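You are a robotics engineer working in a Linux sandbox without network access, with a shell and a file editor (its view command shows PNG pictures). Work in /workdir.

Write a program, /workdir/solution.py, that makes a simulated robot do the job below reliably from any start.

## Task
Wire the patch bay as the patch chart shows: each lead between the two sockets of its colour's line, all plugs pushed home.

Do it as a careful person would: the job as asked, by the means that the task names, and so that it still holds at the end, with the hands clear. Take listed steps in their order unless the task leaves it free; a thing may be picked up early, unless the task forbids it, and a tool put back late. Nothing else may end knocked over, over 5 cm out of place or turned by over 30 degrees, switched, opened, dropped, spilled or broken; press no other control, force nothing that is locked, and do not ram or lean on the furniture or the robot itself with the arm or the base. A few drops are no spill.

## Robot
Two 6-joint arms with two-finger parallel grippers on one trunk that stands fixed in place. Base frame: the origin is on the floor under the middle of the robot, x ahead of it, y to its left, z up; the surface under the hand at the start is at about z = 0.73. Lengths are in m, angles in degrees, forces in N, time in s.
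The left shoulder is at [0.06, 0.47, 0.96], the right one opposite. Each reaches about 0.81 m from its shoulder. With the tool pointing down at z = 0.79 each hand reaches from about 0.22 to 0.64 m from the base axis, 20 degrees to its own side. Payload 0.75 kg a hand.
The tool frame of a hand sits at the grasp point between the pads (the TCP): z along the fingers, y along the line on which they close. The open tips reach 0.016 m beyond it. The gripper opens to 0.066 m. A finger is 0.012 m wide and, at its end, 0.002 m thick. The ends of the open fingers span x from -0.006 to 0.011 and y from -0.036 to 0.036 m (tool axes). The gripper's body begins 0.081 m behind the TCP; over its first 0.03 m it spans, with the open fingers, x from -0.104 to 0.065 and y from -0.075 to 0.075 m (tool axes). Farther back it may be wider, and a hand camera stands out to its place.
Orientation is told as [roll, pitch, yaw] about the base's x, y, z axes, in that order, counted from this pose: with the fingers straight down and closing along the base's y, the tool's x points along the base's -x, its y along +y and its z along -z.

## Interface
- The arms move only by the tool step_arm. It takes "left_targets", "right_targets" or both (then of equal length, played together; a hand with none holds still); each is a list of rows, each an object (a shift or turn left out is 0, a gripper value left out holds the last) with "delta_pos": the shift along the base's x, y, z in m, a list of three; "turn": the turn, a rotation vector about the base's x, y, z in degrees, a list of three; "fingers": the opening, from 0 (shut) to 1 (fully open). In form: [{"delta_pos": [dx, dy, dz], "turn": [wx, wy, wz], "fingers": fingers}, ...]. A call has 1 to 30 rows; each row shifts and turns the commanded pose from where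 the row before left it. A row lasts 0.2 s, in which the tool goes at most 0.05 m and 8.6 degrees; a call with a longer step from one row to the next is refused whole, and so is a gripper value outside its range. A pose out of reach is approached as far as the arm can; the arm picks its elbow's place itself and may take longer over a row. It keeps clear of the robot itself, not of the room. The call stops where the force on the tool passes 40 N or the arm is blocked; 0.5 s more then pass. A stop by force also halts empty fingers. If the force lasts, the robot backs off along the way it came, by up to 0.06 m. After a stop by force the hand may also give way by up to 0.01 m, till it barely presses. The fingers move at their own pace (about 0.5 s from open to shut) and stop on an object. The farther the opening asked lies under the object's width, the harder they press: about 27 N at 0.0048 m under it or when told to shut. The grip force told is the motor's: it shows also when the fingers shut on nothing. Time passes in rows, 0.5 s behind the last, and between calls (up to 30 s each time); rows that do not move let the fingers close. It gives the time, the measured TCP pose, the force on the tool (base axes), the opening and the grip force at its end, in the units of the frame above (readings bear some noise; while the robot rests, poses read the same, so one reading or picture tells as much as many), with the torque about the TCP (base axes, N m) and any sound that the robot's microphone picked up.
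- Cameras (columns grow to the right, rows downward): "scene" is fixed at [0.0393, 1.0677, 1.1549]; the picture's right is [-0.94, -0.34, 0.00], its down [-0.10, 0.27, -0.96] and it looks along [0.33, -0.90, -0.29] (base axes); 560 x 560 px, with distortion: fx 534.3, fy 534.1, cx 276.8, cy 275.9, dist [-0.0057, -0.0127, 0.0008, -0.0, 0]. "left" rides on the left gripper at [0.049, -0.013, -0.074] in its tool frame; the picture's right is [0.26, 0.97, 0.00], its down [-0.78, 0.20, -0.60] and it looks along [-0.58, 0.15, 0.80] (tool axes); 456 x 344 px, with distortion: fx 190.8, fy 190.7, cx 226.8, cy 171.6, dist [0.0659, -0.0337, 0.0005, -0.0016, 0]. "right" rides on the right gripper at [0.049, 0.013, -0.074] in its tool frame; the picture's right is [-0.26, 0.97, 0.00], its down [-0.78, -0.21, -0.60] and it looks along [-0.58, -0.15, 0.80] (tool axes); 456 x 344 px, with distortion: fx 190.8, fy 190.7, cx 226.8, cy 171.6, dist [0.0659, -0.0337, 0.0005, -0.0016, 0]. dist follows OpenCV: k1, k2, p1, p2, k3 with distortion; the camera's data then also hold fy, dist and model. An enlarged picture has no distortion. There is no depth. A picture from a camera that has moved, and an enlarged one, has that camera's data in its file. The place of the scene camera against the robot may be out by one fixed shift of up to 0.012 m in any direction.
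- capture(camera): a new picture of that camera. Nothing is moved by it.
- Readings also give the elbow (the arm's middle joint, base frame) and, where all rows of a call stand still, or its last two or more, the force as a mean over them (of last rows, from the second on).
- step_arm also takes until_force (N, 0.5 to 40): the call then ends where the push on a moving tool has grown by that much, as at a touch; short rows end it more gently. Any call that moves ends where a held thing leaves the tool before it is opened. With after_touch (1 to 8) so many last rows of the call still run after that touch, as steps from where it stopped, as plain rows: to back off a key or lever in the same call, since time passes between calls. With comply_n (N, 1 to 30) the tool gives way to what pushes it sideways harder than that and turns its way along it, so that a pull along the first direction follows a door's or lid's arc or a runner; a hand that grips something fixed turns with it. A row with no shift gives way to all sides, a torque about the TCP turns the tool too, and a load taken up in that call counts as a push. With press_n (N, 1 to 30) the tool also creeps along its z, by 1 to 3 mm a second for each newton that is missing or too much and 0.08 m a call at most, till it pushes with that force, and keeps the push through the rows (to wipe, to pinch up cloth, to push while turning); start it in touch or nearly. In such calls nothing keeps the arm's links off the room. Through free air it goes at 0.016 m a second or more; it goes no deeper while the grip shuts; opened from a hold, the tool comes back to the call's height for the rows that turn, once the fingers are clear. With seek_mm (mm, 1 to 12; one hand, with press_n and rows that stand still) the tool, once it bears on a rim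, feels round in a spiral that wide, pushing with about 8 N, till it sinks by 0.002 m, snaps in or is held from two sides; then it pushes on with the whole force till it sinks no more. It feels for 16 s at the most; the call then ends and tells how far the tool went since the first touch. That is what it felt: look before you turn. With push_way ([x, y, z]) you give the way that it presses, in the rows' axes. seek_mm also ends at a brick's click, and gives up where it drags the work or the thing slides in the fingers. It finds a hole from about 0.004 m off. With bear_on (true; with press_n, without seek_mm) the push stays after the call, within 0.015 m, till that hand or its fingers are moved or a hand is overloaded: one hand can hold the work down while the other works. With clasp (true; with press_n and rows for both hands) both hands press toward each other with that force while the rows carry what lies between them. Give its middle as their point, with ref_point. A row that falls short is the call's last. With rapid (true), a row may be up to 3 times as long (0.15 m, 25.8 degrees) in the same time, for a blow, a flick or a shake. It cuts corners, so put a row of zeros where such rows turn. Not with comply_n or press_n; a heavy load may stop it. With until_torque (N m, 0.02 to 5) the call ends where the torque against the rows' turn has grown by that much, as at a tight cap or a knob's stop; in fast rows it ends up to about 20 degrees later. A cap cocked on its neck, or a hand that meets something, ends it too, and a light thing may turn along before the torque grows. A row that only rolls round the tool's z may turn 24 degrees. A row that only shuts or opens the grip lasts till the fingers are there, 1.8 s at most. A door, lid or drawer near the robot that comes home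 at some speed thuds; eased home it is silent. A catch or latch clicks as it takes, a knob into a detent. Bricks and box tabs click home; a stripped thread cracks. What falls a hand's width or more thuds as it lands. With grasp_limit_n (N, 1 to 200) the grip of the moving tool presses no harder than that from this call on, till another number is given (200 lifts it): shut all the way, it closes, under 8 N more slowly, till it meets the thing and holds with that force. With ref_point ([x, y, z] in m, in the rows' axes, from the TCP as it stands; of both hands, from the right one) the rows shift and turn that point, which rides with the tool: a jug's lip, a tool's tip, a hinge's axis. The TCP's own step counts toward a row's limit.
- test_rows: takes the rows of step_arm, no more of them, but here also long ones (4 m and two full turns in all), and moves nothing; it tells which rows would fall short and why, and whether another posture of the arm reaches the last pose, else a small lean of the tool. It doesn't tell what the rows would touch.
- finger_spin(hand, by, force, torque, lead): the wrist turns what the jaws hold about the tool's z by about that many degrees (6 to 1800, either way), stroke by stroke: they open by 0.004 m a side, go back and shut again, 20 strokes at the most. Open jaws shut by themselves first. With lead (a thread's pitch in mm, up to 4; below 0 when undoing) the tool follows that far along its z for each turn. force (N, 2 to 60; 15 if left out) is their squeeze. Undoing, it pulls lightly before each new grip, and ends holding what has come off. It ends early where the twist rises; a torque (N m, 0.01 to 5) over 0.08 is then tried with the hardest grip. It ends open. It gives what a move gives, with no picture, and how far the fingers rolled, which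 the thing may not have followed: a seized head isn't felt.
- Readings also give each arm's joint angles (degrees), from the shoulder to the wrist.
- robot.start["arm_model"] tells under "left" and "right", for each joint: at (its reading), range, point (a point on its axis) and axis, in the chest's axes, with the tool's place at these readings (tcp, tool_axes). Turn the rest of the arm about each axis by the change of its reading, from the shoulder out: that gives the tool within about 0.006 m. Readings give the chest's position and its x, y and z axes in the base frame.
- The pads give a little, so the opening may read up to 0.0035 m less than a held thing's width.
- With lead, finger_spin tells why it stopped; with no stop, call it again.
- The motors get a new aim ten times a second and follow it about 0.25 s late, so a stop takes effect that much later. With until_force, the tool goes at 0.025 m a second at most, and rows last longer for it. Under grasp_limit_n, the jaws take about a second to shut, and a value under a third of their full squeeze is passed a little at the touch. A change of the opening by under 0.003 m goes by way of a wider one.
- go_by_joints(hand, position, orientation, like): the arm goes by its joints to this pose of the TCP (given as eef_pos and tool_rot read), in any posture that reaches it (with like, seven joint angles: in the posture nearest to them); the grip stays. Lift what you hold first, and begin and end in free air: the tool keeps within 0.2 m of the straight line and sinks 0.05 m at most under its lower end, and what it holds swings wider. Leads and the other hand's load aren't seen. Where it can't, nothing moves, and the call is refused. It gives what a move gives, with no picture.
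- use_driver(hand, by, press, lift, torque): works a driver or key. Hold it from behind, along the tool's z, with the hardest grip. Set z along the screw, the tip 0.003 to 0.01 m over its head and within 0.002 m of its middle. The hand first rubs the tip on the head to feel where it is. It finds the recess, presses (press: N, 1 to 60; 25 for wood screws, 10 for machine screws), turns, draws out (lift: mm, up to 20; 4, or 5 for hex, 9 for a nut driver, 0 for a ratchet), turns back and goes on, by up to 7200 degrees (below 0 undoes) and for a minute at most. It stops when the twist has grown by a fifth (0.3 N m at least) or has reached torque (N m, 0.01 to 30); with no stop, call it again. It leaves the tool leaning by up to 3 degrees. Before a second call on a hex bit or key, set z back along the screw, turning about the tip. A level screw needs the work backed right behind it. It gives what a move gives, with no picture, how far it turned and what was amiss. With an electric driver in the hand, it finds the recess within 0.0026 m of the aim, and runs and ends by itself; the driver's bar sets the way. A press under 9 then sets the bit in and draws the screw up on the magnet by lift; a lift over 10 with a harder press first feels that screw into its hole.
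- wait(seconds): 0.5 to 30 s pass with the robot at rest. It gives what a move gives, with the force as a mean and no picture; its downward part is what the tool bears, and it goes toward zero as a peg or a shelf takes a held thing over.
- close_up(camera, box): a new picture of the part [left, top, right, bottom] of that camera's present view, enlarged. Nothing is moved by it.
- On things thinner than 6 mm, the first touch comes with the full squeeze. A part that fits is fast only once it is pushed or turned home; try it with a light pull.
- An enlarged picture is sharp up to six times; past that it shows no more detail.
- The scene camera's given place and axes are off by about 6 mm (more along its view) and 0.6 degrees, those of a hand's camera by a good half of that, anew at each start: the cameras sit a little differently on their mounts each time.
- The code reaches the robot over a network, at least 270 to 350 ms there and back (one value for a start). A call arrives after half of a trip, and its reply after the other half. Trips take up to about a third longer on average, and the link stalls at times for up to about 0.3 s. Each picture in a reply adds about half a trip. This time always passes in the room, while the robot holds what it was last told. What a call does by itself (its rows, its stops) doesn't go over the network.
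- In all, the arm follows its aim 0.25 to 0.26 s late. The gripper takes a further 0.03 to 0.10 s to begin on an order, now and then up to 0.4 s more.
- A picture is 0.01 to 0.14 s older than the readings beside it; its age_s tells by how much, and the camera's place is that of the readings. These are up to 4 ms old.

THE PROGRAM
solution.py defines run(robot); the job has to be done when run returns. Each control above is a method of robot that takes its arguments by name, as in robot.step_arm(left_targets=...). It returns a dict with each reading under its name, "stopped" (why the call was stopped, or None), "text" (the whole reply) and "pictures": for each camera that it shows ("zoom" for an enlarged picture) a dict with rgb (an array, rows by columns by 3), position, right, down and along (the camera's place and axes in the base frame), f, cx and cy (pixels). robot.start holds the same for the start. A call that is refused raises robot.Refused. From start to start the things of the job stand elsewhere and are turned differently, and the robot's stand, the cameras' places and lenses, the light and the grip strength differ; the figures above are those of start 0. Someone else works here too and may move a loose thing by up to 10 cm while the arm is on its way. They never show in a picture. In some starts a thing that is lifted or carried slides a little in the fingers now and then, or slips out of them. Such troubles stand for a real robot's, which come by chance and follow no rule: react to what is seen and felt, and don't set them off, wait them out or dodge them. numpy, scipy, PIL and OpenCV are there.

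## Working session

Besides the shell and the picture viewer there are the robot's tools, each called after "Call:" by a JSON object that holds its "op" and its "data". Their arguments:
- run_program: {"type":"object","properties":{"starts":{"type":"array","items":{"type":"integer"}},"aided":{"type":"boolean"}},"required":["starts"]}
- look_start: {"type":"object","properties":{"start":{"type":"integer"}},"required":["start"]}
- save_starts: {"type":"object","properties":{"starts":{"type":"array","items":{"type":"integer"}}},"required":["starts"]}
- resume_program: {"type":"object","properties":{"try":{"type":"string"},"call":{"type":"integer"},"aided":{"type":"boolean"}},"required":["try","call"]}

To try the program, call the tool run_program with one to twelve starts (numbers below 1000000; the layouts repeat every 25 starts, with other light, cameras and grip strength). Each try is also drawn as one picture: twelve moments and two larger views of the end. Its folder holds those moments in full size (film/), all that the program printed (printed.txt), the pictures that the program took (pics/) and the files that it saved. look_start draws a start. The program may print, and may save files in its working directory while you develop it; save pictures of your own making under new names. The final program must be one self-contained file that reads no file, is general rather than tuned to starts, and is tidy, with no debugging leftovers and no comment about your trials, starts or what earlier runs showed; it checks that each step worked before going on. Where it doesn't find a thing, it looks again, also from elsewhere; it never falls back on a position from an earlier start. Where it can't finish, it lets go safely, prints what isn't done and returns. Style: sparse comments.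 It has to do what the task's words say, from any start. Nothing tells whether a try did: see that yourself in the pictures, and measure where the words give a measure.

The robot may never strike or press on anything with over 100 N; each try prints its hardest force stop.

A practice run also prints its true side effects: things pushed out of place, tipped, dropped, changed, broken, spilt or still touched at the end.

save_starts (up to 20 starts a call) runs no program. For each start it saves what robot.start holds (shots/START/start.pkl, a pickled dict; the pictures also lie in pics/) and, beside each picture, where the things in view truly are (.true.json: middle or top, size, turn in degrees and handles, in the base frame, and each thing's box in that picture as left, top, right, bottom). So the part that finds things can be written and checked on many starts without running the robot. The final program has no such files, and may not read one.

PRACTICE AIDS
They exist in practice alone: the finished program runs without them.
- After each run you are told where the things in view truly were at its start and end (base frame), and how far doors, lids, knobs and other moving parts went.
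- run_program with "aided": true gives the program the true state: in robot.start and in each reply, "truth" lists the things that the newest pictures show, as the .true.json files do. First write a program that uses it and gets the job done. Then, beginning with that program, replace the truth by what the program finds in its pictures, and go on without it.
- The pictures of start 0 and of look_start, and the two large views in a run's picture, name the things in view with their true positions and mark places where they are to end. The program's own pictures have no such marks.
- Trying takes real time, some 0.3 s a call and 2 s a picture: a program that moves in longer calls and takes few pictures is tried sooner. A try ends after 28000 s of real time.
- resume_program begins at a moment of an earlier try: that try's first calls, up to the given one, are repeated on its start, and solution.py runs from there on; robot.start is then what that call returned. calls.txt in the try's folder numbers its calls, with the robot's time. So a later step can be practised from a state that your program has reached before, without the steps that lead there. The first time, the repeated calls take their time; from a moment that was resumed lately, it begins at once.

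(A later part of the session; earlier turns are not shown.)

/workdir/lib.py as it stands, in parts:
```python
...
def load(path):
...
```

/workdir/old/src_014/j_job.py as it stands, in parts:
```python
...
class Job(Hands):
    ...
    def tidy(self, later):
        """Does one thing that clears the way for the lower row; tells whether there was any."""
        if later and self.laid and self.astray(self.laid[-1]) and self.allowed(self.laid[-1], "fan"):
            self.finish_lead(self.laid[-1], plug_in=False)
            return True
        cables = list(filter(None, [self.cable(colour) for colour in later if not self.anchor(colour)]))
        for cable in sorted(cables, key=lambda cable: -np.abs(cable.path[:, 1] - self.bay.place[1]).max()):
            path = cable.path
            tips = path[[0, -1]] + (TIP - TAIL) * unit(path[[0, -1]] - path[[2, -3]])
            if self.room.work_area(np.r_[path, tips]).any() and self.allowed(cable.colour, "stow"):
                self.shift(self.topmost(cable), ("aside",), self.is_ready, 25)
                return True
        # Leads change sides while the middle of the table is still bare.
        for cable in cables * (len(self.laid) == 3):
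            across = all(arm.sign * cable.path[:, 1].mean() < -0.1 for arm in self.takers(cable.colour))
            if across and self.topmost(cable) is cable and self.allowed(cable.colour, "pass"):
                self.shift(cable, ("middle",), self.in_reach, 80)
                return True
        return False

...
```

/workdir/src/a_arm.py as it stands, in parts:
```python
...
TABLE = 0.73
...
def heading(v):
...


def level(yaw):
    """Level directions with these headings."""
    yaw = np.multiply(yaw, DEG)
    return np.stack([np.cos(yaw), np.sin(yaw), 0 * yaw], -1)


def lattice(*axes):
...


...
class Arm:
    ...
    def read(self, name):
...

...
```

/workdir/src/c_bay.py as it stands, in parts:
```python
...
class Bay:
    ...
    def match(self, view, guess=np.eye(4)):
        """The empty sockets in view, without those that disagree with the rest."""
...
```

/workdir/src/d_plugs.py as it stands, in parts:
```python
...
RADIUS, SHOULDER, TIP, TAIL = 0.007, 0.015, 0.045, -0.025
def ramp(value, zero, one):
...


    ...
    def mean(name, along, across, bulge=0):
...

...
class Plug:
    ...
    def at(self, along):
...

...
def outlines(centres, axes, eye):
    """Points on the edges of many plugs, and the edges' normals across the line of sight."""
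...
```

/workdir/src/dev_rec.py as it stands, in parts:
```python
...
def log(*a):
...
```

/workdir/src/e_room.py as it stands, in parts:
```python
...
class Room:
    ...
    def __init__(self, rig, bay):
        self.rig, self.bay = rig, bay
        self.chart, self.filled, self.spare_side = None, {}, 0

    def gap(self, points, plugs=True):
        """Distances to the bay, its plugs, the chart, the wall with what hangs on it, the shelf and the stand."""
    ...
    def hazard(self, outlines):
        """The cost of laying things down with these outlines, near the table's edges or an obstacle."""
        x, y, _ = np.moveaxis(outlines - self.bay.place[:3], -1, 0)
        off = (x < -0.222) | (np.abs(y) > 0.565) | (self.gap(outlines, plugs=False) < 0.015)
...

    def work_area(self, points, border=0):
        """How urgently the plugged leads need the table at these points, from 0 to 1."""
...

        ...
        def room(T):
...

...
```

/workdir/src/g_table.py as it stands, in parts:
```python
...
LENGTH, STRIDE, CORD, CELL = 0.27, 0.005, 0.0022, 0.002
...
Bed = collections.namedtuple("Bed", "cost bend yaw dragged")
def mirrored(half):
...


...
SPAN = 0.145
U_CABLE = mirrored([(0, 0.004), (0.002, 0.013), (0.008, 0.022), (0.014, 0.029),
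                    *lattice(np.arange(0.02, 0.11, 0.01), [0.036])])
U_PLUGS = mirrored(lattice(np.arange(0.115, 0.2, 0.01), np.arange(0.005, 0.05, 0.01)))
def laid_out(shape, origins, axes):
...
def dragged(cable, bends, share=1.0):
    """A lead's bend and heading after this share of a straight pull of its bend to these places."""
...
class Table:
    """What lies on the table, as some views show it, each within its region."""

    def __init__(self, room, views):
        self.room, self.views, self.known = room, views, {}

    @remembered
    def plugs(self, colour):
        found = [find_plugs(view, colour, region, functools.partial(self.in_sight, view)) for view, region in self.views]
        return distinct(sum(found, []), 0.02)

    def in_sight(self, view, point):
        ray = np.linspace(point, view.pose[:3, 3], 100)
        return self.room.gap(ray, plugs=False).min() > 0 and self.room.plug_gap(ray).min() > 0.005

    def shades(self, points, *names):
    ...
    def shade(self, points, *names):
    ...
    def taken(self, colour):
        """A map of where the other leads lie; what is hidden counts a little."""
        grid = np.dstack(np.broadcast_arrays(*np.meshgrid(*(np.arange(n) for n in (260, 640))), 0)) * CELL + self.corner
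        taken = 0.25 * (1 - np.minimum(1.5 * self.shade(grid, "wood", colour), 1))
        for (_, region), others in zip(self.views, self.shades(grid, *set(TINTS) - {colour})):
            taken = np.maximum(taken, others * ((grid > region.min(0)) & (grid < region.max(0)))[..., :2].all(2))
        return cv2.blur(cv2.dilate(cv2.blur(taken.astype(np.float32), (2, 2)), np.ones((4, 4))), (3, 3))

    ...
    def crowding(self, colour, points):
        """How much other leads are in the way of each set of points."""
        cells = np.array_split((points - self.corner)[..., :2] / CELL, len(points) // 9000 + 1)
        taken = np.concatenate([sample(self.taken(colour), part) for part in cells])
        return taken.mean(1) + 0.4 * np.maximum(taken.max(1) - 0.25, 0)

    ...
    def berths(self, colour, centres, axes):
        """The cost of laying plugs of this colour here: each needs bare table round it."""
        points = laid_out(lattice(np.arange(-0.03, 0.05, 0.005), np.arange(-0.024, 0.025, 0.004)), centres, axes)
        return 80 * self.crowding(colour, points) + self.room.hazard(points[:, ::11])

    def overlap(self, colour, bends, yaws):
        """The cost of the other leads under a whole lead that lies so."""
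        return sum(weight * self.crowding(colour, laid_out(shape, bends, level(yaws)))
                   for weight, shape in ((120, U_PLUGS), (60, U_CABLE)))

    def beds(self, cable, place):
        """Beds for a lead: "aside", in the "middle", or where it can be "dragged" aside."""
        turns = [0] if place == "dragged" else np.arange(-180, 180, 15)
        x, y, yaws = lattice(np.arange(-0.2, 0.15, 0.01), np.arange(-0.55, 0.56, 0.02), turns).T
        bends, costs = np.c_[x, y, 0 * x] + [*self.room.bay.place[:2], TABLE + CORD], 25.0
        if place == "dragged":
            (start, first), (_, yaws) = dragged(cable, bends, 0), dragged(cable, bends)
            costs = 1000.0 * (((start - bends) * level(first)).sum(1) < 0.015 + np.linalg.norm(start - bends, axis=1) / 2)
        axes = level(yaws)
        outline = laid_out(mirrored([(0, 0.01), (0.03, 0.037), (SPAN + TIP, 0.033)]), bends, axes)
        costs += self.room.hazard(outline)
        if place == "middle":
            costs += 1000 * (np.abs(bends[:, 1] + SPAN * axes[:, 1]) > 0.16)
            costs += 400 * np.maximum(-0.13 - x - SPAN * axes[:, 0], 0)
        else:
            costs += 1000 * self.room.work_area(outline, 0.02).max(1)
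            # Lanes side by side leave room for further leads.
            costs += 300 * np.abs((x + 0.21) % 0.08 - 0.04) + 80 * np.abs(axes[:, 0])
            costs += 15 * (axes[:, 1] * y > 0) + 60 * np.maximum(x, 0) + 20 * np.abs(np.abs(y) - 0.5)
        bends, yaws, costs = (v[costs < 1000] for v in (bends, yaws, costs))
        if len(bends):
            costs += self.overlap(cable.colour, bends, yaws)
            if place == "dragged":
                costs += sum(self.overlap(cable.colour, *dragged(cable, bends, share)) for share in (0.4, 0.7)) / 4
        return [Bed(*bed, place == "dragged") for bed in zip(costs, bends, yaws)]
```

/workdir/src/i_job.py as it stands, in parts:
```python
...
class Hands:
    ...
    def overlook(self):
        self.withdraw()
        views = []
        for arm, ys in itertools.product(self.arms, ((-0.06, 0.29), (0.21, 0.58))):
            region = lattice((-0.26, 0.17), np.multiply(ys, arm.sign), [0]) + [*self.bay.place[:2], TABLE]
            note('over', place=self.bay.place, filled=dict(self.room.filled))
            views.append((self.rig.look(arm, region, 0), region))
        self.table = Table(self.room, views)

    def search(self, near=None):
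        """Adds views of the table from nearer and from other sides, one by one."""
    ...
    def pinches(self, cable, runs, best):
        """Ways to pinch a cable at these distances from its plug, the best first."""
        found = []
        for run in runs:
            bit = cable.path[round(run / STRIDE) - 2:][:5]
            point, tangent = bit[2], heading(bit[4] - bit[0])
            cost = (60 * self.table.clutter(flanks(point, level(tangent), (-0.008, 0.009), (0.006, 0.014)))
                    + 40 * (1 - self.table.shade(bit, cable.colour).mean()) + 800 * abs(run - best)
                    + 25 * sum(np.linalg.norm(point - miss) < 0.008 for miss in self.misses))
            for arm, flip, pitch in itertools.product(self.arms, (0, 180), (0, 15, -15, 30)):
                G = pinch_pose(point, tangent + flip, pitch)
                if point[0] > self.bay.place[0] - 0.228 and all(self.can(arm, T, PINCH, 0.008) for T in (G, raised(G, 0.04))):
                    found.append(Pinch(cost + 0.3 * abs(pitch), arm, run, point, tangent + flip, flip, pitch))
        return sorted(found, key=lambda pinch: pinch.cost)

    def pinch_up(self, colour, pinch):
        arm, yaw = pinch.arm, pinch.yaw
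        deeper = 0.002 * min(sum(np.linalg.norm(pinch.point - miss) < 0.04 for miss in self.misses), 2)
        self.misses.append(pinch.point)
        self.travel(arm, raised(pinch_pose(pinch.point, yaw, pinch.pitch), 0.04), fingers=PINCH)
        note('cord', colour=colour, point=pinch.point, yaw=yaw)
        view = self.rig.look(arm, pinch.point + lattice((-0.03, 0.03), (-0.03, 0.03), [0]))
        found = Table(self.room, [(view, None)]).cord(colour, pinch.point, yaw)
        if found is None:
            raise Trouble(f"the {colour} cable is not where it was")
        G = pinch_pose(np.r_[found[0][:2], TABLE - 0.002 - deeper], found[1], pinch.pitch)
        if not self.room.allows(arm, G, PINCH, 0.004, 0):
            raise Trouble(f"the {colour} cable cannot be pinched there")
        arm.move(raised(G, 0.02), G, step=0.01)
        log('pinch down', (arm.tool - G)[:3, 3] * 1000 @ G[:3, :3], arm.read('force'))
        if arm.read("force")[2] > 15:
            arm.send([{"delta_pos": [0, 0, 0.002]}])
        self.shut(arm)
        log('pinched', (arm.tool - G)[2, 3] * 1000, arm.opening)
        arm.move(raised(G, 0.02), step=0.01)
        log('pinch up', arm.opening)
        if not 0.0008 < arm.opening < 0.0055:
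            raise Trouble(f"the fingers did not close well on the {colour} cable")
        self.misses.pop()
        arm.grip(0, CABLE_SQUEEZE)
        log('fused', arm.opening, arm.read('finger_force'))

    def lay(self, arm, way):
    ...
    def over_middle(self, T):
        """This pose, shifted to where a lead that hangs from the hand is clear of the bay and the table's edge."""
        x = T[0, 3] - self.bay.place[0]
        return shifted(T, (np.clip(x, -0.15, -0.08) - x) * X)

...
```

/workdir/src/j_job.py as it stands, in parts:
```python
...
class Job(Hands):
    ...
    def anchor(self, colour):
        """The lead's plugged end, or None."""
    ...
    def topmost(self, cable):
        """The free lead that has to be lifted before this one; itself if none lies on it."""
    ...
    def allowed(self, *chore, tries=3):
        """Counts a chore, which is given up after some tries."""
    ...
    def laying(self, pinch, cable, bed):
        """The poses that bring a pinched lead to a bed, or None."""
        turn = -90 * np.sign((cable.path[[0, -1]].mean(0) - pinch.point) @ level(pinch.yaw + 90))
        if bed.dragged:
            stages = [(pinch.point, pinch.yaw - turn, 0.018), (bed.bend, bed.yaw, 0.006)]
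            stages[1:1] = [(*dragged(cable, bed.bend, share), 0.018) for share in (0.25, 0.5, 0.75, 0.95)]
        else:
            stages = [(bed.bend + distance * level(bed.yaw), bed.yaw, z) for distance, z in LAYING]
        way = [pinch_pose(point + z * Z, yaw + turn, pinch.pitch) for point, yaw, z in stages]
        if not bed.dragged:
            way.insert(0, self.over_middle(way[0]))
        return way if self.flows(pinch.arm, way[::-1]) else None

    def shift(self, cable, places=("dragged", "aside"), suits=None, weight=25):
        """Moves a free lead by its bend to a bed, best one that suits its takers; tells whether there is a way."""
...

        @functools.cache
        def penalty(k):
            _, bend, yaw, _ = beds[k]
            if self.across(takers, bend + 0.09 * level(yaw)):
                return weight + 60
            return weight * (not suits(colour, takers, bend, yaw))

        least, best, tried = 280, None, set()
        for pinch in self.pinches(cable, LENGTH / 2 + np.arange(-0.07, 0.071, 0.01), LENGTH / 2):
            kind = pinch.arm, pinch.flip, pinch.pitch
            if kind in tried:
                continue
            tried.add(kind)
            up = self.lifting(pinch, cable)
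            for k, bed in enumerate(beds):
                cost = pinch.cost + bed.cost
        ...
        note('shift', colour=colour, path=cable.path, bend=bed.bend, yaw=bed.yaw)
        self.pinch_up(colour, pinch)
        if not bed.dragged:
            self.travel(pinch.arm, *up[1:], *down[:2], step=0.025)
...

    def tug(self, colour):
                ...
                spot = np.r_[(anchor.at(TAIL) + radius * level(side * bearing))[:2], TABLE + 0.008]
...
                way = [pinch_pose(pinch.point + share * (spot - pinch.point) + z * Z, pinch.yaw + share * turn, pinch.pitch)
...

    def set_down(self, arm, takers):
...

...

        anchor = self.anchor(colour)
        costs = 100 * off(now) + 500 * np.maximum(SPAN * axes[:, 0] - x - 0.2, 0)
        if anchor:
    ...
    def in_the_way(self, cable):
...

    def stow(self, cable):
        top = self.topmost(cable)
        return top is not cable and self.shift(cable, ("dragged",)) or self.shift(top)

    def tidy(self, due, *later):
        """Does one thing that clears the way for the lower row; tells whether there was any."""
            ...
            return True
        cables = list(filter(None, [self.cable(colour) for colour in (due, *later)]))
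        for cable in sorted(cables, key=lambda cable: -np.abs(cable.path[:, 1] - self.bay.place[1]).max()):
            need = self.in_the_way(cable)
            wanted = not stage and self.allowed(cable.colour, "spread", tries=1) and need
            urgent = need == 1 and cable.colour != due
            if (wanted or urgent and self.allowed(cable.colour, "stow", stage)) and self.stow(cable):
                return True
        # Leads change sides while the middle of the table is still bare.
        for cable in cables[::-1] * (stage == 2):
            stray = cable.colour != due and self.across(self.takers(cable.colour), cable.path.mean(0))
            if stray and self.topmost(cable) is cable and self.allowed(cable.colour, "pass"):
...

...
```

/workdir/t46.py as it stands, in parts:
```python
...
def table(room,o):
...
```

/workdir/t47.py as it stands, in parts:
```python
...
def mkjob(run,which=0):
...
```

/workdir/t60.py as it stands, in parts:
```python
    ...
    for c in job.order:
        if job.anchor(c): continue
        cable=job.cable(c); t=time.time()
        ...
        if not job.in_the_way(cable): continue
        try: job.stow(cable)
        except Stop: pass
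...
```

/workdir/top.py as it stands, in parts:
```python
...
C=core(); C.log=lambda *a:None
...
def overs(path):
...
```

View /workdir/v/a.png

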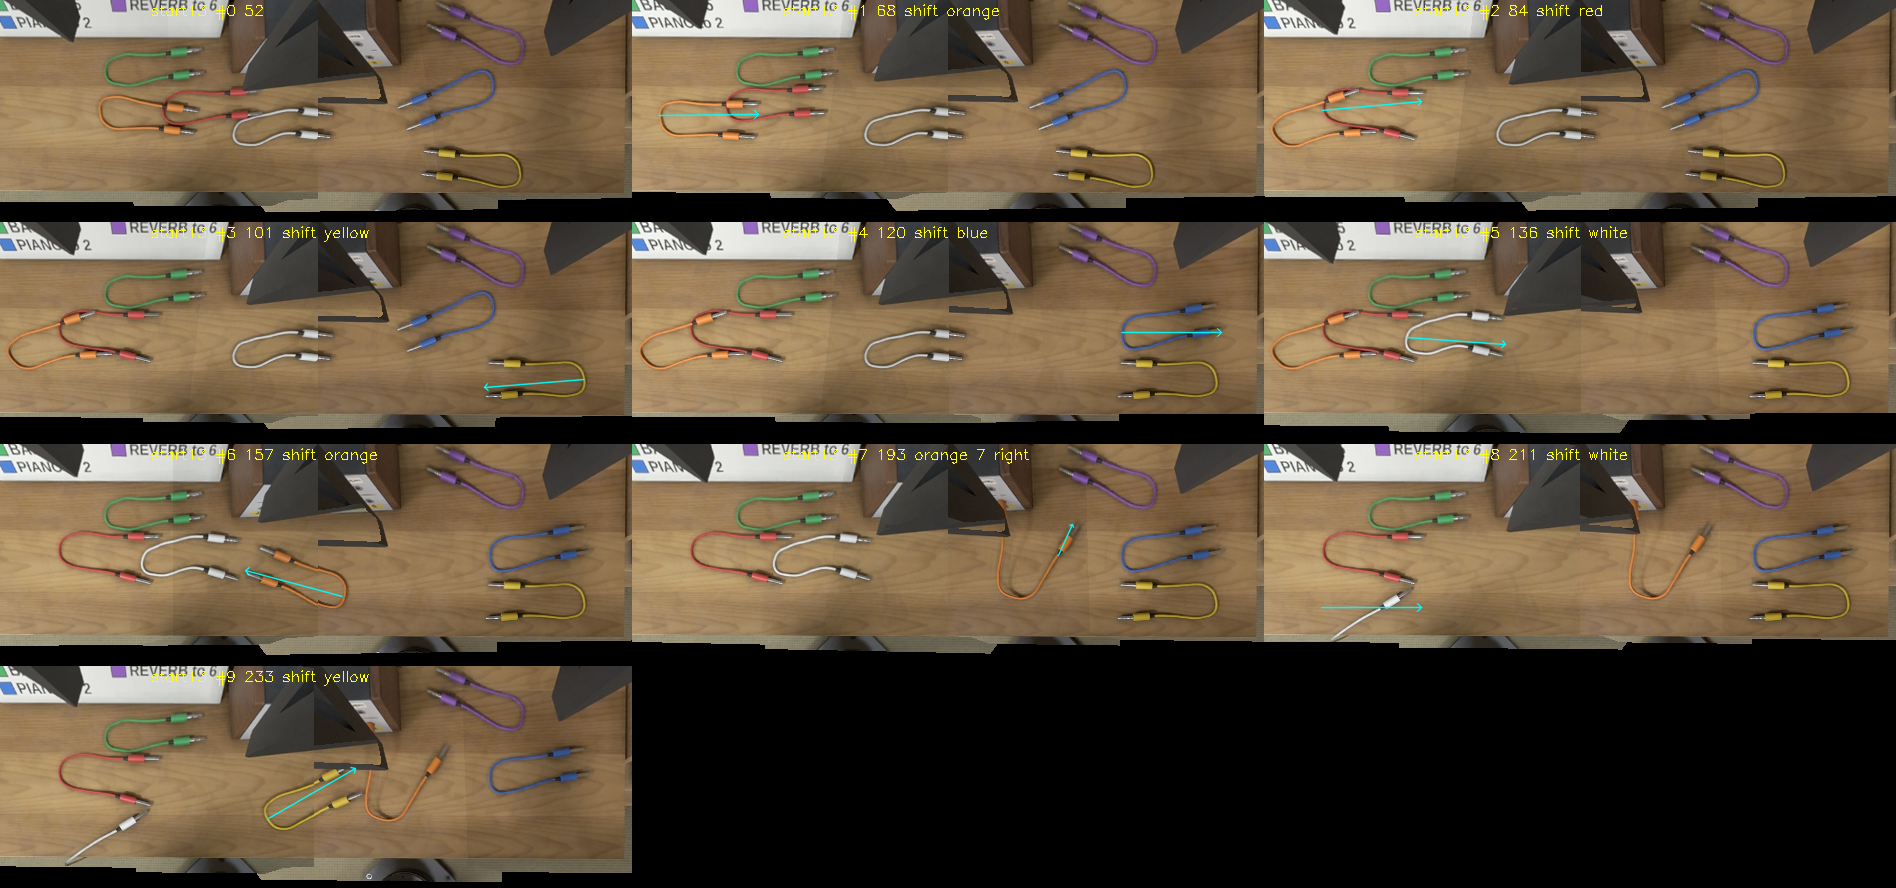

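```bash
cd /workdir; cat > t61.py <<'E'
from t47 import *
import glob
for d in sorted(glob.glob('runs/01[45]_start*')):
    run=d[5:]; path=d+'/rec.pkl'; L=load(path); n=0; marks=[]
    for e in L[1:]:
        if e[0]!='note': n+=1
        elif e[1]=='shift': marks.append((n,e[2]))
    waits=[]; n=0
    for e in L[1:]:
        if e[0]!='note':
            n+=1
            if e[0]=='wait': waits.append(n)
    del L
    job=mkjob(run); O=overs(path)
    for k,m in marks:
        o=next((o for o in O if o[0].n>k),None)
        if o is None: continue
        lifted=any(k<w<o[0].n for w in waits)
        place=o[0].kw['place']; job.bay.place=place; job.room.filled=dict(o[0].kw['filled'])
        regs=[C.lattice((-0.26,0.17),np.multiply(ys,s),[0])+[*place[:2],C.TABLE] for s in (1,-1) for ys in ((-0.06,0.29),(0.21,0.58))]
        job.table=C.Table(job.room,list(zip(o,regs))); P=job.table.plugs(m['colour'])[:2]
        a=C.level(m['yaw']); s=np.cross(Z,a)
        print(run,k,m['colour'],'lift' if lifted else 'drag',round(m['bend'][0]-place[0],2),round(m['yaw']),'lat',[round(1000*(p.centre-m['bend'])@s) for p in P],'tip',[round(1000*(p.at(0.045)-m['bend'])@s) for p in P],'along',[round(1000*(p.centre-m['bend'])@a) for p in P],flush=True)
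        for v in o: v.__dict__.pop('shades',None)
E
python3 t61.py > v/t61.txt 2>&1; python3 - <<'E'
import re,numpy as np
R=[]
for l in open('/workdir/v/t61.txt'):
    m=re.findall(r'\[([^\]]*)\]',l)
    if len(m)<3: print(l[:150]); continue
    lat,tip,al=[[int(x) for x in re.findall(r'-?\d+',s)] for s in m]
    if ' lift ' in l and lat:
        w=max(map(abs,lat)); R.append((w,max(map(abs,tip)),np.mean(lat)))
        if w>52 or len(lat)<2: print(l.strip())
R=np.array(R); print(len(R),np.percentile(R[:,0],[10,50,75,90,95]),np.percentile(R[:,1],[10,50,75,90,95]))
E
grep " drag " v/t61.txt | grep 015
```

```text
014_start0 48 red lift -0.16 -90 lat [-1, 84] tip [5, 110] along [137, 102]
014_start0 65 green lift -0.08 -90 lat [24, -58] tip [20, -72] along [145, 126]
014_start1 103 blue lift -0.17 90 lat [27, -74] tip [26, -94] along [149, 114]
014_start1 212 yellow lift -0.15 -60 lat [-64, 11] tip [-76, 6] along [129, 146]
014_start1 268 blue lift -0.16 -60 lat [-55, 38] tip [-66, 40] along [138, 140]
014_start1 321 white lift -0.15 60 lat [57, -24] tip [69, -24] along [132, 145]
014_start10 67 green lift -0.15 -90 lat [17, -60] tip [12, -70] along [145, 129]
014_start10 322 white lift -0.07 90 lat [29, -65] tip [28, -79] along [140, 127]
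014_start13 324 white lift -0.15 60 lat [-1] tip [-4] along [133]
014_start14 99 green lift -0.05 -90 lat [-55, 15] tip [-63, 8] along [127, 152]
014_start14 329 green lift -0.04 -90 lat [-8, 75] tip [5, 95] along [150, 117]
014_start14 346 green lift -0.12 -90 lat [-51, 55] tip [-55, 64] along [137, 137]
014_start14 363 green lift -0.05 -90 lat [-33, 57] tip [-28, 68] along [147, 129]
014_start2 111 orange lift -0.05 -90 lat [-5, 78] tip [1, 102] along [157, 110]
014_start2 128 white lift -0.15 90 lat [15, -53] tip [21, -54] along [138, 112]
014_start2 268 white lift -0.07 90 lat [56, -42] tip [79, -37] along [123, 127]
014_start2 370 green lift -0.16 -90 lat [-11] tip [29] along [109]
014_start20 152 white lift -0.16 -90 lat [-22, 54] tip [-21, 65] along [145, 131]
014_start20 386 green lift -0.16 -90 lat [-58, 10] tip [-29, 47] along [118, 96]
014_start4 80 green lift -0.16 -90 lat [4, -63] tip [-7, -76] along [142, 125]
014_start4 244 blue lift -0.15 -60 lat [-12, 56] tip [-5, 71] along [149, 105]
014_start8 50 green lift -0.07 -90 lat [-60, 25] tip [-71, 25] along [126, 144]
014_start8 299 white lift -0.09 90 lat [53, -1] tip [59, 10] along [115, 143]
014_start8 316 white lift -0.04 90 lat [-55, 20] tip [-62, 13] along [123, 142]
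014_start9 116 green lift -0.04 90 lat [-66, 14] tip [-81, 8] along [126, 150]
015_start1 68 orange lift -0.16 -90 lat [-53, -2] tip [-74, -23] along [121, 149]
015_start1 103 blue lift -0.09 -90 lat [-81, -1] tip [-104, -12] along [108, 158]
015_start13 193 white lift -0.18 -90 lat [11] tip [35] along [132]
015_start16 68 green lift -0.09 -90 lat [-5, -77] tip [-13, -95] along [152, 116]
015_start16 189 yellow lift -0.15 -75 lat [20, 71] tip [36, 85] along [153, 118]
141 [34. 45. 49. 58. 66.] [38. 50. 56. 72. 81.]
015_start1 52 red drag -0.1 -79 lat [-26, 38] tip [-30, 42] along [146, 141]
015_start1 87 purple drag 0.0 89 lat [-40, 14] tip [-45, 12] along [133, 143]
015_start1 122 yellow drag -0.17 89 lat [-31, 12] tip [-33, 10] along [136, 144]
015_start1 138 white drag -0.09 -95 lat [-24, 43] tip [-24, 50] along [145, 136]
015_start13 52 orange drag -0.09 -89 lat [20, -39] tip [20, -43] along [145, 138]
015_start13 68 red drag -0.08 -85 lat [-54, 20] tip [-70, 16] along [128, 151]
015_start13 84 yellow drag -0.17 95 lat [16, -42] tip [15, -48] along [145, 136]
015_start13 120 white drag -0.09 -94 lat [-14, 50] tip [-21, 49] along [142, 136]
015_start16 122 white drag -0.02 -97 lat [-29, 40] tip [-30, 47] along [145, 139]
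015_start9 48 red drag -0.09 -85 lat [-28, 36] tip [-31, 38] along [142, 141]
015_start9 82 yellow drag -0.17 90 lat [11, -48] tip [8, -55] along [145, 131]
```

```bash
cd /workdir; cat > t62.py <<'E'
from t47 import *
import glob
for d in sorted(glob.glob('runs/014_start*')):
    job=mkjob(d[5:]); T=job.table; p=job.bay.place; out=[]
    xs=np.arange(-0.29,-0.18,0.001)
    for y0 in (0.45,0.2,-0.2,-0.45):
        G=C.lattice(xs,np.arange(y0-0.1,y0+0.1,0.004),[0]).reshape(len(xs),-1,3)+[*p[:2],C.TABLE]
        w=T.shade(G,'wood').mean(1); k=np.argmax(w[4:]-w[:-4]); out.append((round(xs[k+2],3),round(w[:k].mean(),2),round(w[k+4:].mean(),2)))
    ys=np.arange(0.52,0.66,0.001); sides=[]
    for s in (1,-1):
        G=C.lattice(np.arange(-0.18,-0.02,0.004),s*ys,[0]).reshape(-1,len(ys),3)+[*p[:2],C.TABLE]
        w=T.shade(G,'wood').mean(0); k=np.argmin(w[4:]-w[:-4]); sides.append(round(ys[k+2],3))
    ch=job.room.chart
    print(d[9:],p[:2],np.array(out)[:,0],np.array(out)[:,1],np.array(out)[:,2],np.array(sides),'chart',ch[:3,3]-p[:3])
E
python3 t62.py
```

```text
start0 [0.455 0.068] [-0.25  -0.25  -0.247 -0.245] [0.   0.01 0.   0.  ] [1.   0.95 0.88 0.94] [0.602 0.603] chart [0.145 0.386 0.119]
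start1 [ 0.486 -0.003] [-0.234 -0.236 -0.238 -0.24 ] [0.08 0.05 0.01 0.  ] [1.   1.   0.88 1.  ] [0.614 0.587] chart [0.159 0.396 0.12 ]
start10 [0.438 0.009] [-0.241 -0.24  -0.237 -0.236] [0.01 0.   0.   0.  ] [1.   0.98 0.82 0.99] [0.607 0.598] chart [0.151 0.392 0.118]
start13 [0.488 0.005] [-0.233 -0.234 -0.235 -0.237] [0.01 0.01 0.   0.  ] [1.   1.   0.89 0.95] [0.61  0.591] chart [0.159 0.393 0.117]
start14 [0.424 0.062] [-0.232 -0.233 -0.228 -0.229] [0.06 0.03 0.02 0.03] [1.   0.9  0.96 0.86] [0.603 0.598] chart [0.162 0.395 0.117]
start16 [ 0.447 -0.036] [-0.25  -0.25  -0.247 -0.246] [0. 0. 0. 0.] [1.   0.84 0.89 0.93] [0.599 0.604] chart [0.142 0.384 0.119]
start2 [ 0.492 -0.093] [-0.241 -0.241 -0.242 -0.23 ] [0.   0.01 0.   0.  ] [1.   0.82 0.87 0.98] [0.607 0.616] chart [0.151 0.39  0.12 ]
start20 [0.475 0.013] [-0.225 -0.226 -0.227 -0.227] [0.04 0.03 0.   0.  ] [1.   0.93 1.   0.99] [0.603 0.601] chart [0.168 0.386 0.119]
start4 [0.494 0.065] [-0.241 -0.24  -0.237 -0.238] [0.02 0.01 0.   0.  ] [0.97 0.9  0.92 0.93] [0.6   0.599] chart [0.152 0.386 0.119]
start6 [0.483 0.001] [-0.229 -0.23  -0.23  -0.231] [0.01 0.01 0.   0.  ] [0.94 0.99 0.94 1.  ] [0.614 0.591] chart [0.164 0.395 0.119]
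start8 [ 0.451 -0.039] [-0.248 -0.247 -0.245 -0.244] [0. 0. 0. 0.] [0.97 0.83 0.89 0.98] [0.608 0.6  ] chart [0.146 0.392 0.12 ]
start9 [ 0.483 -0.048] [-0.225 -0.225 -0.224 -0.225] [0.1  0.04 0.01 0.01] [0.89 0.85 0.77 1.  ] [0.613 0.591] chart [0.169 0.395 0.12 ]
```

```bash
cd /workdir; cat > t63.py <<'E'
from lib import *
import re
res={}
for l in open('v/t61.txt'):
    w=l.split(); m=re.findall(r'\[([^\]]*)\]',l); lat,tip,al=[[int(x) for x in re.findall(r'-?\d+',s)] for s in m]
    res[w[0],int(w[1])]=(w[3],lat,al)
rows=[]
for d in sorted(glob.glob('runs/01[45]_start*')):
    run=d[5:]; n=0; cur=None
    cords={int(re.match(r'\[(\d+)',l)[1]):float(l.split()[4]) for l in open(d+'/log.txt') if '] cord ' in l}
    with open(d+'/rec.pkl','rb') as f:
        pickle.load(f)
        while True:
            try: e=pickle.load(f)
            except Exception: break
            if e[0]!='note': n+=1
            elif e[1]=='shift': cur=(n,e[2])
            elif e[1]=='cord' and cur:
                k,m=cur; cur=None
                if (run,k) not in res or n+1 not in cords: continue
                kind,lat,al=res[run,k]
                if len(lat)<2 or max(map(abs,lat))>120: continue
                P=m['path']; i=np.linalg.norm(P-e[2]['point'],axis=1).argmin(); ends=P[[0,-1]].mean(0); ax=ends-P[27]; ax[2]=0; ax/=np.linalg.norm(ax); s=np.cross([0,0,1],ax)
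                side=np.sign((P[-1]-P[0])@s)   # run grows toward +s if 1
                yaw=np.radians(e[2]['yaw']+cords[n+1]); t=np.array([np.cos(yaw),np.sin(yaw),0]); t*=np.sign(t@s)
                skew=np.degrees(np.arctan2(-t@ax,t@s))  # tangent turned anticlockwise from s
                o=np.argsort(lat); stag=al[o[1]]-al[o[0]]
                rows.append((kind=='lift',side*(i-27)*5,skew,np.mean(lat),abs(lat[0]-lat[1]),stag,np.linalg.norm(P[0]-P[-1])*1000,(P[-1]-P[0])@ax*side*1000))
R=np.array(rows); np.save('v/t63.npy',R); L=R[R[:,0]>0]
print('off skew meanlat width stagger width0 stagger0'); print(np.corrcoef(L[:,1:].T).round(2)); print(L[:,1:].mean(0),L[:,1:].std(0))
for cols in ([1],[2],[1,2],[1,2,7]):
    A=np.c_[L[:,cols],np.ones(len(L))]; c=np.linalg.lstsq(A,L[:,3],rcond=None)[0]; print(cols,c,(L[:,3]-A@c).std())
E
python3 t63.py
```

```text
off skew meanlat width stagger width0 stagger0
[[ 1.   -0.79  0.56 -0.06 -0.75  0.15 -0.09]
 [-0.79  1.   -0.73  0.03  0.73 -0.04 -0.25]
 [ 0.56 -0.73  1.    0.06 -0.83  0.03  0.06]
 [-0.06  0.03  0.06  1.    0.05  0.05  0.12]
 [-0.75  0.73 -0.83  0.05  1.   -0.13  0.21]
 [ 0.15 -0.04  0.03  0.05 -0.13  1.   -0.06]
 [-0.09 -0.25  0.06  0.12  0.21 -0.06  1.  ]]
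[-0.4348  1.4797 -2.6051 66.9783  1.2029 52.2605 -0.5523] [ 6.4684 14.5062 15.208  14.2114 14.2163 13.3213  7.0884]
[1] [ 1.3117 -2.0348] 12.621220669529503
[2] [-0.7628 -1.4764] 10.432816504107198
[1, 2] [-0.1179 -0.8044 -1.466 ] 10.422448515606773
[1, 2, 7] [-0.4996 -0.9938 -0.439  -1.5942] 10.091412236623183
```

```bash
cd /workdir; python3 - <<'E'
def sub(path,old,new,n=1):
    s=open(path).read(); assert s.count(old)==1,(path,old[:60],s.count(old)); open(path,'w').write(s.replace(old,new))
I='src/i_job.py'; J='src/j_job.py'; G='src/g_table.py'; R='src/e_room.py'
sub('src/a_arm.py','''def level(yaw):''','''def wrapped(angle):
    return (angle + 180) % 360 - 180


def level(yaw):''')
sub(R,'''self.chart, self.filled, self.spare_side = None, {}, 0''','''self.chart, self.edge, self.filled, self.spare_side = None, None, {}, 0''')
sub(R,'''        x, y, _ = np.moveaxis(outlines - self.bay.place[:3], -1, 0)
        off = (x < -0.222) | (np.abs(y) > 0.565) | (self.gap(outlines, plugs=False) < 0.015)
        return 1000.0 * off.any(1) + 15 * ramp(x.min(1), -0.203, -0.222)
''','''        x, y = outlines[..., 0] - self.edge, outlines[..., 1] - self.bay.place[1]
        off = (x < 0.012) | (np.abs(y) > 0.565) | (self.gap(outlines, plugs=False) < 0.012)
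        return 1000.0 * off.any(1) + 15 * ramp(x.min(1), 0.032, 0.012)
''')
sub(G,'''    @remembered
    def taken(self''','''    def front_edge(self):
        x, y = self.room.bay.place[:2]
        xs = x + np.arange(-0.29, -0.19, 0.001)
        wood = self.shade(lattice(xs, y + np.arange(-0.5, 0.5, 0.005), [TABLE]).reshape(len(xs), -1, 3), "wood").mean(1)
        return xs[2 + np.argmax(wood[4:] - wood[:-4])]

    @remembered
    def taken(self''')
sub(G,'taken = 0.25 * (1 -','taken = 0.15 * (1 -')
sub(G,'taken.mean(1) + 0.4 * np.maximum(taken.max(1) - 0.25, 0)','taken.mean(1) + 0.08 * taken.max(1)')
sub(G,'return 80 * self.crowding','return 100 * self.crowding')
sub(G,'((120, U_PLUGS), (60, U_CABLE))','((300, U_PLUGS), (200, U_CABLE))')
s=open(G).read(); i=s.index('    def beds(self')
s=s[:i]+'''    def beds(self, cable, place):
        """Beds for a lead: "aside", in the "middle", or where it can be "dragged" aside."""
        room, colour, drag = self.room, cable.colour, place == "dragged"
        x, y, yaws = lattice(np.arange(0.03, 0.38, 0.01), np.arange(-0.55, 0.56, 0.02), [0] if drag else range(-180, 180, 15)).T
        bends, costs = np.c_[x, y, 0 * x] + [room.edge, room.bay.place[1], TABLE + CORD], 25.0
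        if drag:
            (start, first), (_, yaws) = dragged(cable, bends, 0), dragged(cable, bends)
            costs = 1000.0 * (((start - bends) * level(first)).sum(1) < 0.015 + np.linalg.norm(start - bends, axis=1) / 2)
            # Plugs catch on a cable that crosses their lead.
            costs += 400 * self.crowding(colour, cable.path[None])
        axes = level(yaws)
        outline = laid_out(mirrored([(0, 0.01), (0.03, 0.037), (SPAN + TIP, 0.033)]), bends, axes)
        costs += room.hazard(outline)
        # Plugs that are lowered onto the table may topple sideways.
        costs += 1500 * np.maximum((0.065 if drag else 0.09) - x - SPAN * axes[:, 0], 0)
        if place == "middle":
            costs += 1000 * (np.abs(bends[:, 1] + SPAN * axes[:, 1]) > 0.16) + 400 * np.maximum(0.11 - x - SPAN * axes[:, 0], 0)
        else:
            costs += 1000 * room.work_area(outline, 0.02).max(1)
            # Lanes side by side leave room for further leads.
            costs += 300 * np.abs((x - 0.03) % 0.08 - 0.04) + 80 * np.abs(axes[:, 0])
            costs += 15 * (axes[:, 1] * y > 0) + 60 * np.maximum(x - 0.24, 0) + 20 * np.abs(np.abs(y) - 0.5)
        costs += 1000 * (x + SPAN * axes[:, 0] < (0.055 if drag else 0.075))
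        bends, yaws, costs = (v[costs < 1000] for v in (bends, yaws, costs))
        if len(bends):
            costs += self.overlap(colour, bends, yaws)
            if drag:
                costs += sum(self.overlap(colour, *dragged(cable, bends, share)) for share in (0.4, 0.7)) / 6
        return [Bed(*bed, drag) for bed in zip(costs, bends, yaws)]
'''
open(G,'w').write(s)
sub(G,'''        # Plugs that are lowered onto the table may topple sideways.
        costs += 1500 * np.maximum((0.065 if drag else 0.09) - x - SPAN * axes[:, 0], 0)
''','''        # Plugs that are lowered onto the table may topple sideways.
        inset = x + SPAN * axes[:, 0] - (0.055 if drag else 0.075)
        costs += 1000 * (inset < 0) + 1500 * np.maximum(0.015 - inset, 0)
''')
sub(G,'''        costs += 1000 * (x + SPAN * axes[:, 0] < (0.055 if drag else 0.075))
''','')
sub(G,'400 * np.maximum(0.11 - x - SPAN * axes[:, 0], 0)','400 * np.maximum(0.035 - inset, 0)')
sub(I,'''        self.table = Table(self.room, views)
''','''        self.table = Table(self.room, views)
        self.room.edge = self.room.edge or self.table.front_edge()
''')
sub(I,'point[0] > self.bay.place[0] - 0.228','point[0] > self.room.edge + 0.006')
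sub(I,'np.clip(x, -0.15, -0.08)','np.clip(x, -0.13, -0.08)')
sub(I,'''    def pinch_up(self, colour, pinch):
''','''    def pinch_up(self, colour, pinch):
        """Pinches a cable and raises it a little; gives the pinch as it was made."""
''')
sub(I,'''        log('fused', arm.opening, arm.read('finger_force'))
''','''        return pinch._replace(yaw=found[1])
''')
sub(J,'''        turn = -90 * np.sign((cable.path[[0, -1]].mean(0) - pinch.point) @ level(pinch.yaw + 90))
''','''        turn = wrapped(pinch.yaw - heading(cable.path[[0, -1]].mean(0) - cable.path[len(cable.path) // 2]))
        turn = np.sign(turn) * np.clip(abs(turn), 50, 130)
''')
sub(J,'''        self.pinch_up(colour, pinch)
        if not bed.dragged:''','''        down = self.laying(self.pinch_up(colour, pinch), cable, bed) or down
        if not bed.dragged:''')
sub(J,'turn = (side * tangent + pinch.flip - pinch.yaw + 180) % 360 - 180','turn = wrapped(side * tangent + pinch.flip - pinch.yaw)')
sub(J,'least, best, tried = 280,','least, best, tried = 400,')
sub(J,'return weight + 60','return weight + 40')
sub(J,'''    def stow(self, cable):
        top = self.topmost(cable)
        return top is not cable and self.shift(cable, ("dragged",)) or self.shift(top)

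''','')
sub(J,'''        cables = list(filter(None, [self.cable(colour) for colour in (due, *later)]))
        for cable in sorted(cables, key=lambda cable: -np.abs(cable.path[:, 1] - self.bay.place[1]).max()):
            need = self.in_the_way(cable)
            wanted = not stage and self.allowed(cable.colour, "spread", tries=1) and need
            urgent = need == 1 and cable.colour != due
            if (wanted or urgent and self.allowed(cable.colour, "stow", stage)) and self.stow(cable):
                return True
''','''        cables = list(filter(None, [self.cable(colour) for colour in later if not self.anchor(colour)]))
        for cable in sorted(filter(self.in_the_way, cables), key=lambda cable: -np.abs(cable.path[:, 1] - self.bay.place[1]).max()):
            top, tries = self.topmost(cable), 3 if self.in_the_way(cable) == 1 else 1
            if self.allowed(cable.colour, top.colour, stage, tries=tries) and self.shift(top):
                return True
''')
sub(J,'stray = cable.colour != due and self.across','stray = self.across')
sub(J,'costs = 100 * off(now) + 500 * np.maximum(SPAN * axes[:, 0] - x - 0.2, 0)','costs = 100 * off(now) + 500 * np.maximum(self.room.edge + 0.04 - (centres - SPAN * axes)[:, 0], 0)')
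sub('t47.py',"job.o=o","job.o=o; job.room.edge=job.table.front_edge()")
sub('t60.py',"job.stow(cable)","job.shift(cable)")
sub('t60.py',"if job.anchor(c): continue","if job.anchor(c) or c=='orange': continue")
E
python3 t60.py 0:0 1:0 2:0 9:0 10:0 13:0 14:0 16:0 2>&1 | cut -c1-150 | grep -v "^ *t [0-9.]*$"
```

```text
## 0:0 [0.455 0.068]
      ===== yellow lift aside right 0 0 0 41 65 [-0.159 -0.55 ] 90
         t 1.4      ===== blue lift aside right 0 180 0 43 65 [-0.109 -0.55 ] 90
         t 1.5      ===== red lift aside left 15 180 0 31 0 [-0.119  0.51 ] -90
         t 1.7      ===== white lift aside left 10 0 30 66 0 [-0.019  0.55 ] -120
         t 3.0      ===== green lift aside left 0 180 0 28 0 [-0.099  0.53 ] -90
## 1:0 [ 0.486 -0.003]
      ===== yellow lift aside right 6 180 0 49 65 [-0.146 -0.37 ] -90
         t 2.4      ===== blue lift aside right 16 180 0 49 65 [-0.146 -0.37 ] -90
         t 2.1      ===== purple lift aside right 1 180 0 49 0 [-0.146 -0.37 ] -90
         t 5.4      ===== red lift aside left 1 180 0 31 0 [-0.146  0.49 ] -90
         t 1.3      ===== white lift aside right 25 180 30 47 0 [-0.086 -0.55 ] 105
## 2:0 [ 0.492 -0.093]
      ===== yellow lift aside right 1 0 0 25 65 [-0.092 -0.51 ] 90
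         t 1.3      ===== blue lift aside right 5 0 15 25 65 [-0.092 -0.51 ] 90
         t 1.5      ===== red drag aside left 0 0 0 55 0 [-0.092  0.55 ] -91
         t 2.0      ===== white lift aside right 17 180 30 25 0 [-0.092 -0.51 ] 90
         t 1.7      ===== green lift aside left 4 0 0 25 65 [-0.092  0.49 ] -90
## 9:0 [ 0.483 -0.048]
      ===== yellow lift aside right 3 0 0 34 65 [-0.134 -0.55 ] 90
         t 1.3      ===== blue lift aside right 0 0 0 50 65 [-0.134 -0.37 ] -90
         t 1.7      ===== red lift aside left 0 180 0 38 0 [-0.074  0.55 ] -90
         t 1.9      ===== white lift aside right 17 0 30 47 0 [-0.074 -0.55 ] 105
## 10:0 [0.438 0.009]
      ===== yellow drag aside right 2 0 0 19 65 [-0.168 -0.55 ] 91
         t 1.2      ===== blue lift aside right 0 0 0 51 65 [-0.148 -0.37 ] -90
         t 1.6      ===== red lift aside left 1 0 0 29 0 [-0.088  0.55 ] -90
         t 2.7      ===== white lift aside right 28 0 15 48 0 [-0.008 -0.31 ] -90
         t 3.0      ===== green lift aside left 8 0 15 31 0 [-0.008  0.55 ] -90
## 13:0 [0.488 0.005]
      ===== yellow lift aside right 1 0 0 32 65 [-0.105 -0.55 ] 90
         t 1.5      ===== blue lift aside right 8 180 0 35 65 [-0.105 -0.53 ] 90
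         t 2.3      ===== red lift aside left 11 0 0 63 0 [-0.165  0.37 ] 75
         t 1.5      ===== white lift aside left 9 0 30 87 65 [-0.175  0.37 ] 60
## 14:0 [0.424 0.062]
      ===== yellow lift aside right 11 180 -15 39 65 [-0.143 -0.55 ] 90
         t 1.7      ===== blue lift aside right 4 180 15 43 65 [-0.083 -0.37 ] -90
         t 2.0      ===== red lift aside left 0 0 0 39 0 [-0.063  0.55 ] -90
         t 1.6      ===== white lift aside left 0 180 0 49 0 [-0.093  0.37 ] 90
         t 1.5      ===== green lift aside left 9 180 0 49 0 [-0.093  0.37 ] 90
## 16:0 [ 0.447 -0.036]
      ===== yellow lift aside right 6 180 -15 33 65 [-0.158 -0.55 ] 90
         t 1.4      ===== blue lift aside right 0 0 0 36 65 [-0.048 -0.49 ] 90
         t 1.4      ===== red lift aside left 0 0 0 26 0 [-0.098  0.53 ] -90
         t 1.6      ===== white lift aside left 29 0 -15 26 65 [-0.098  0.53 ] -90
         t 1.5      ===== green lift aside left 8 0 0 26 0 [-0.098  0.53 ] -90
```

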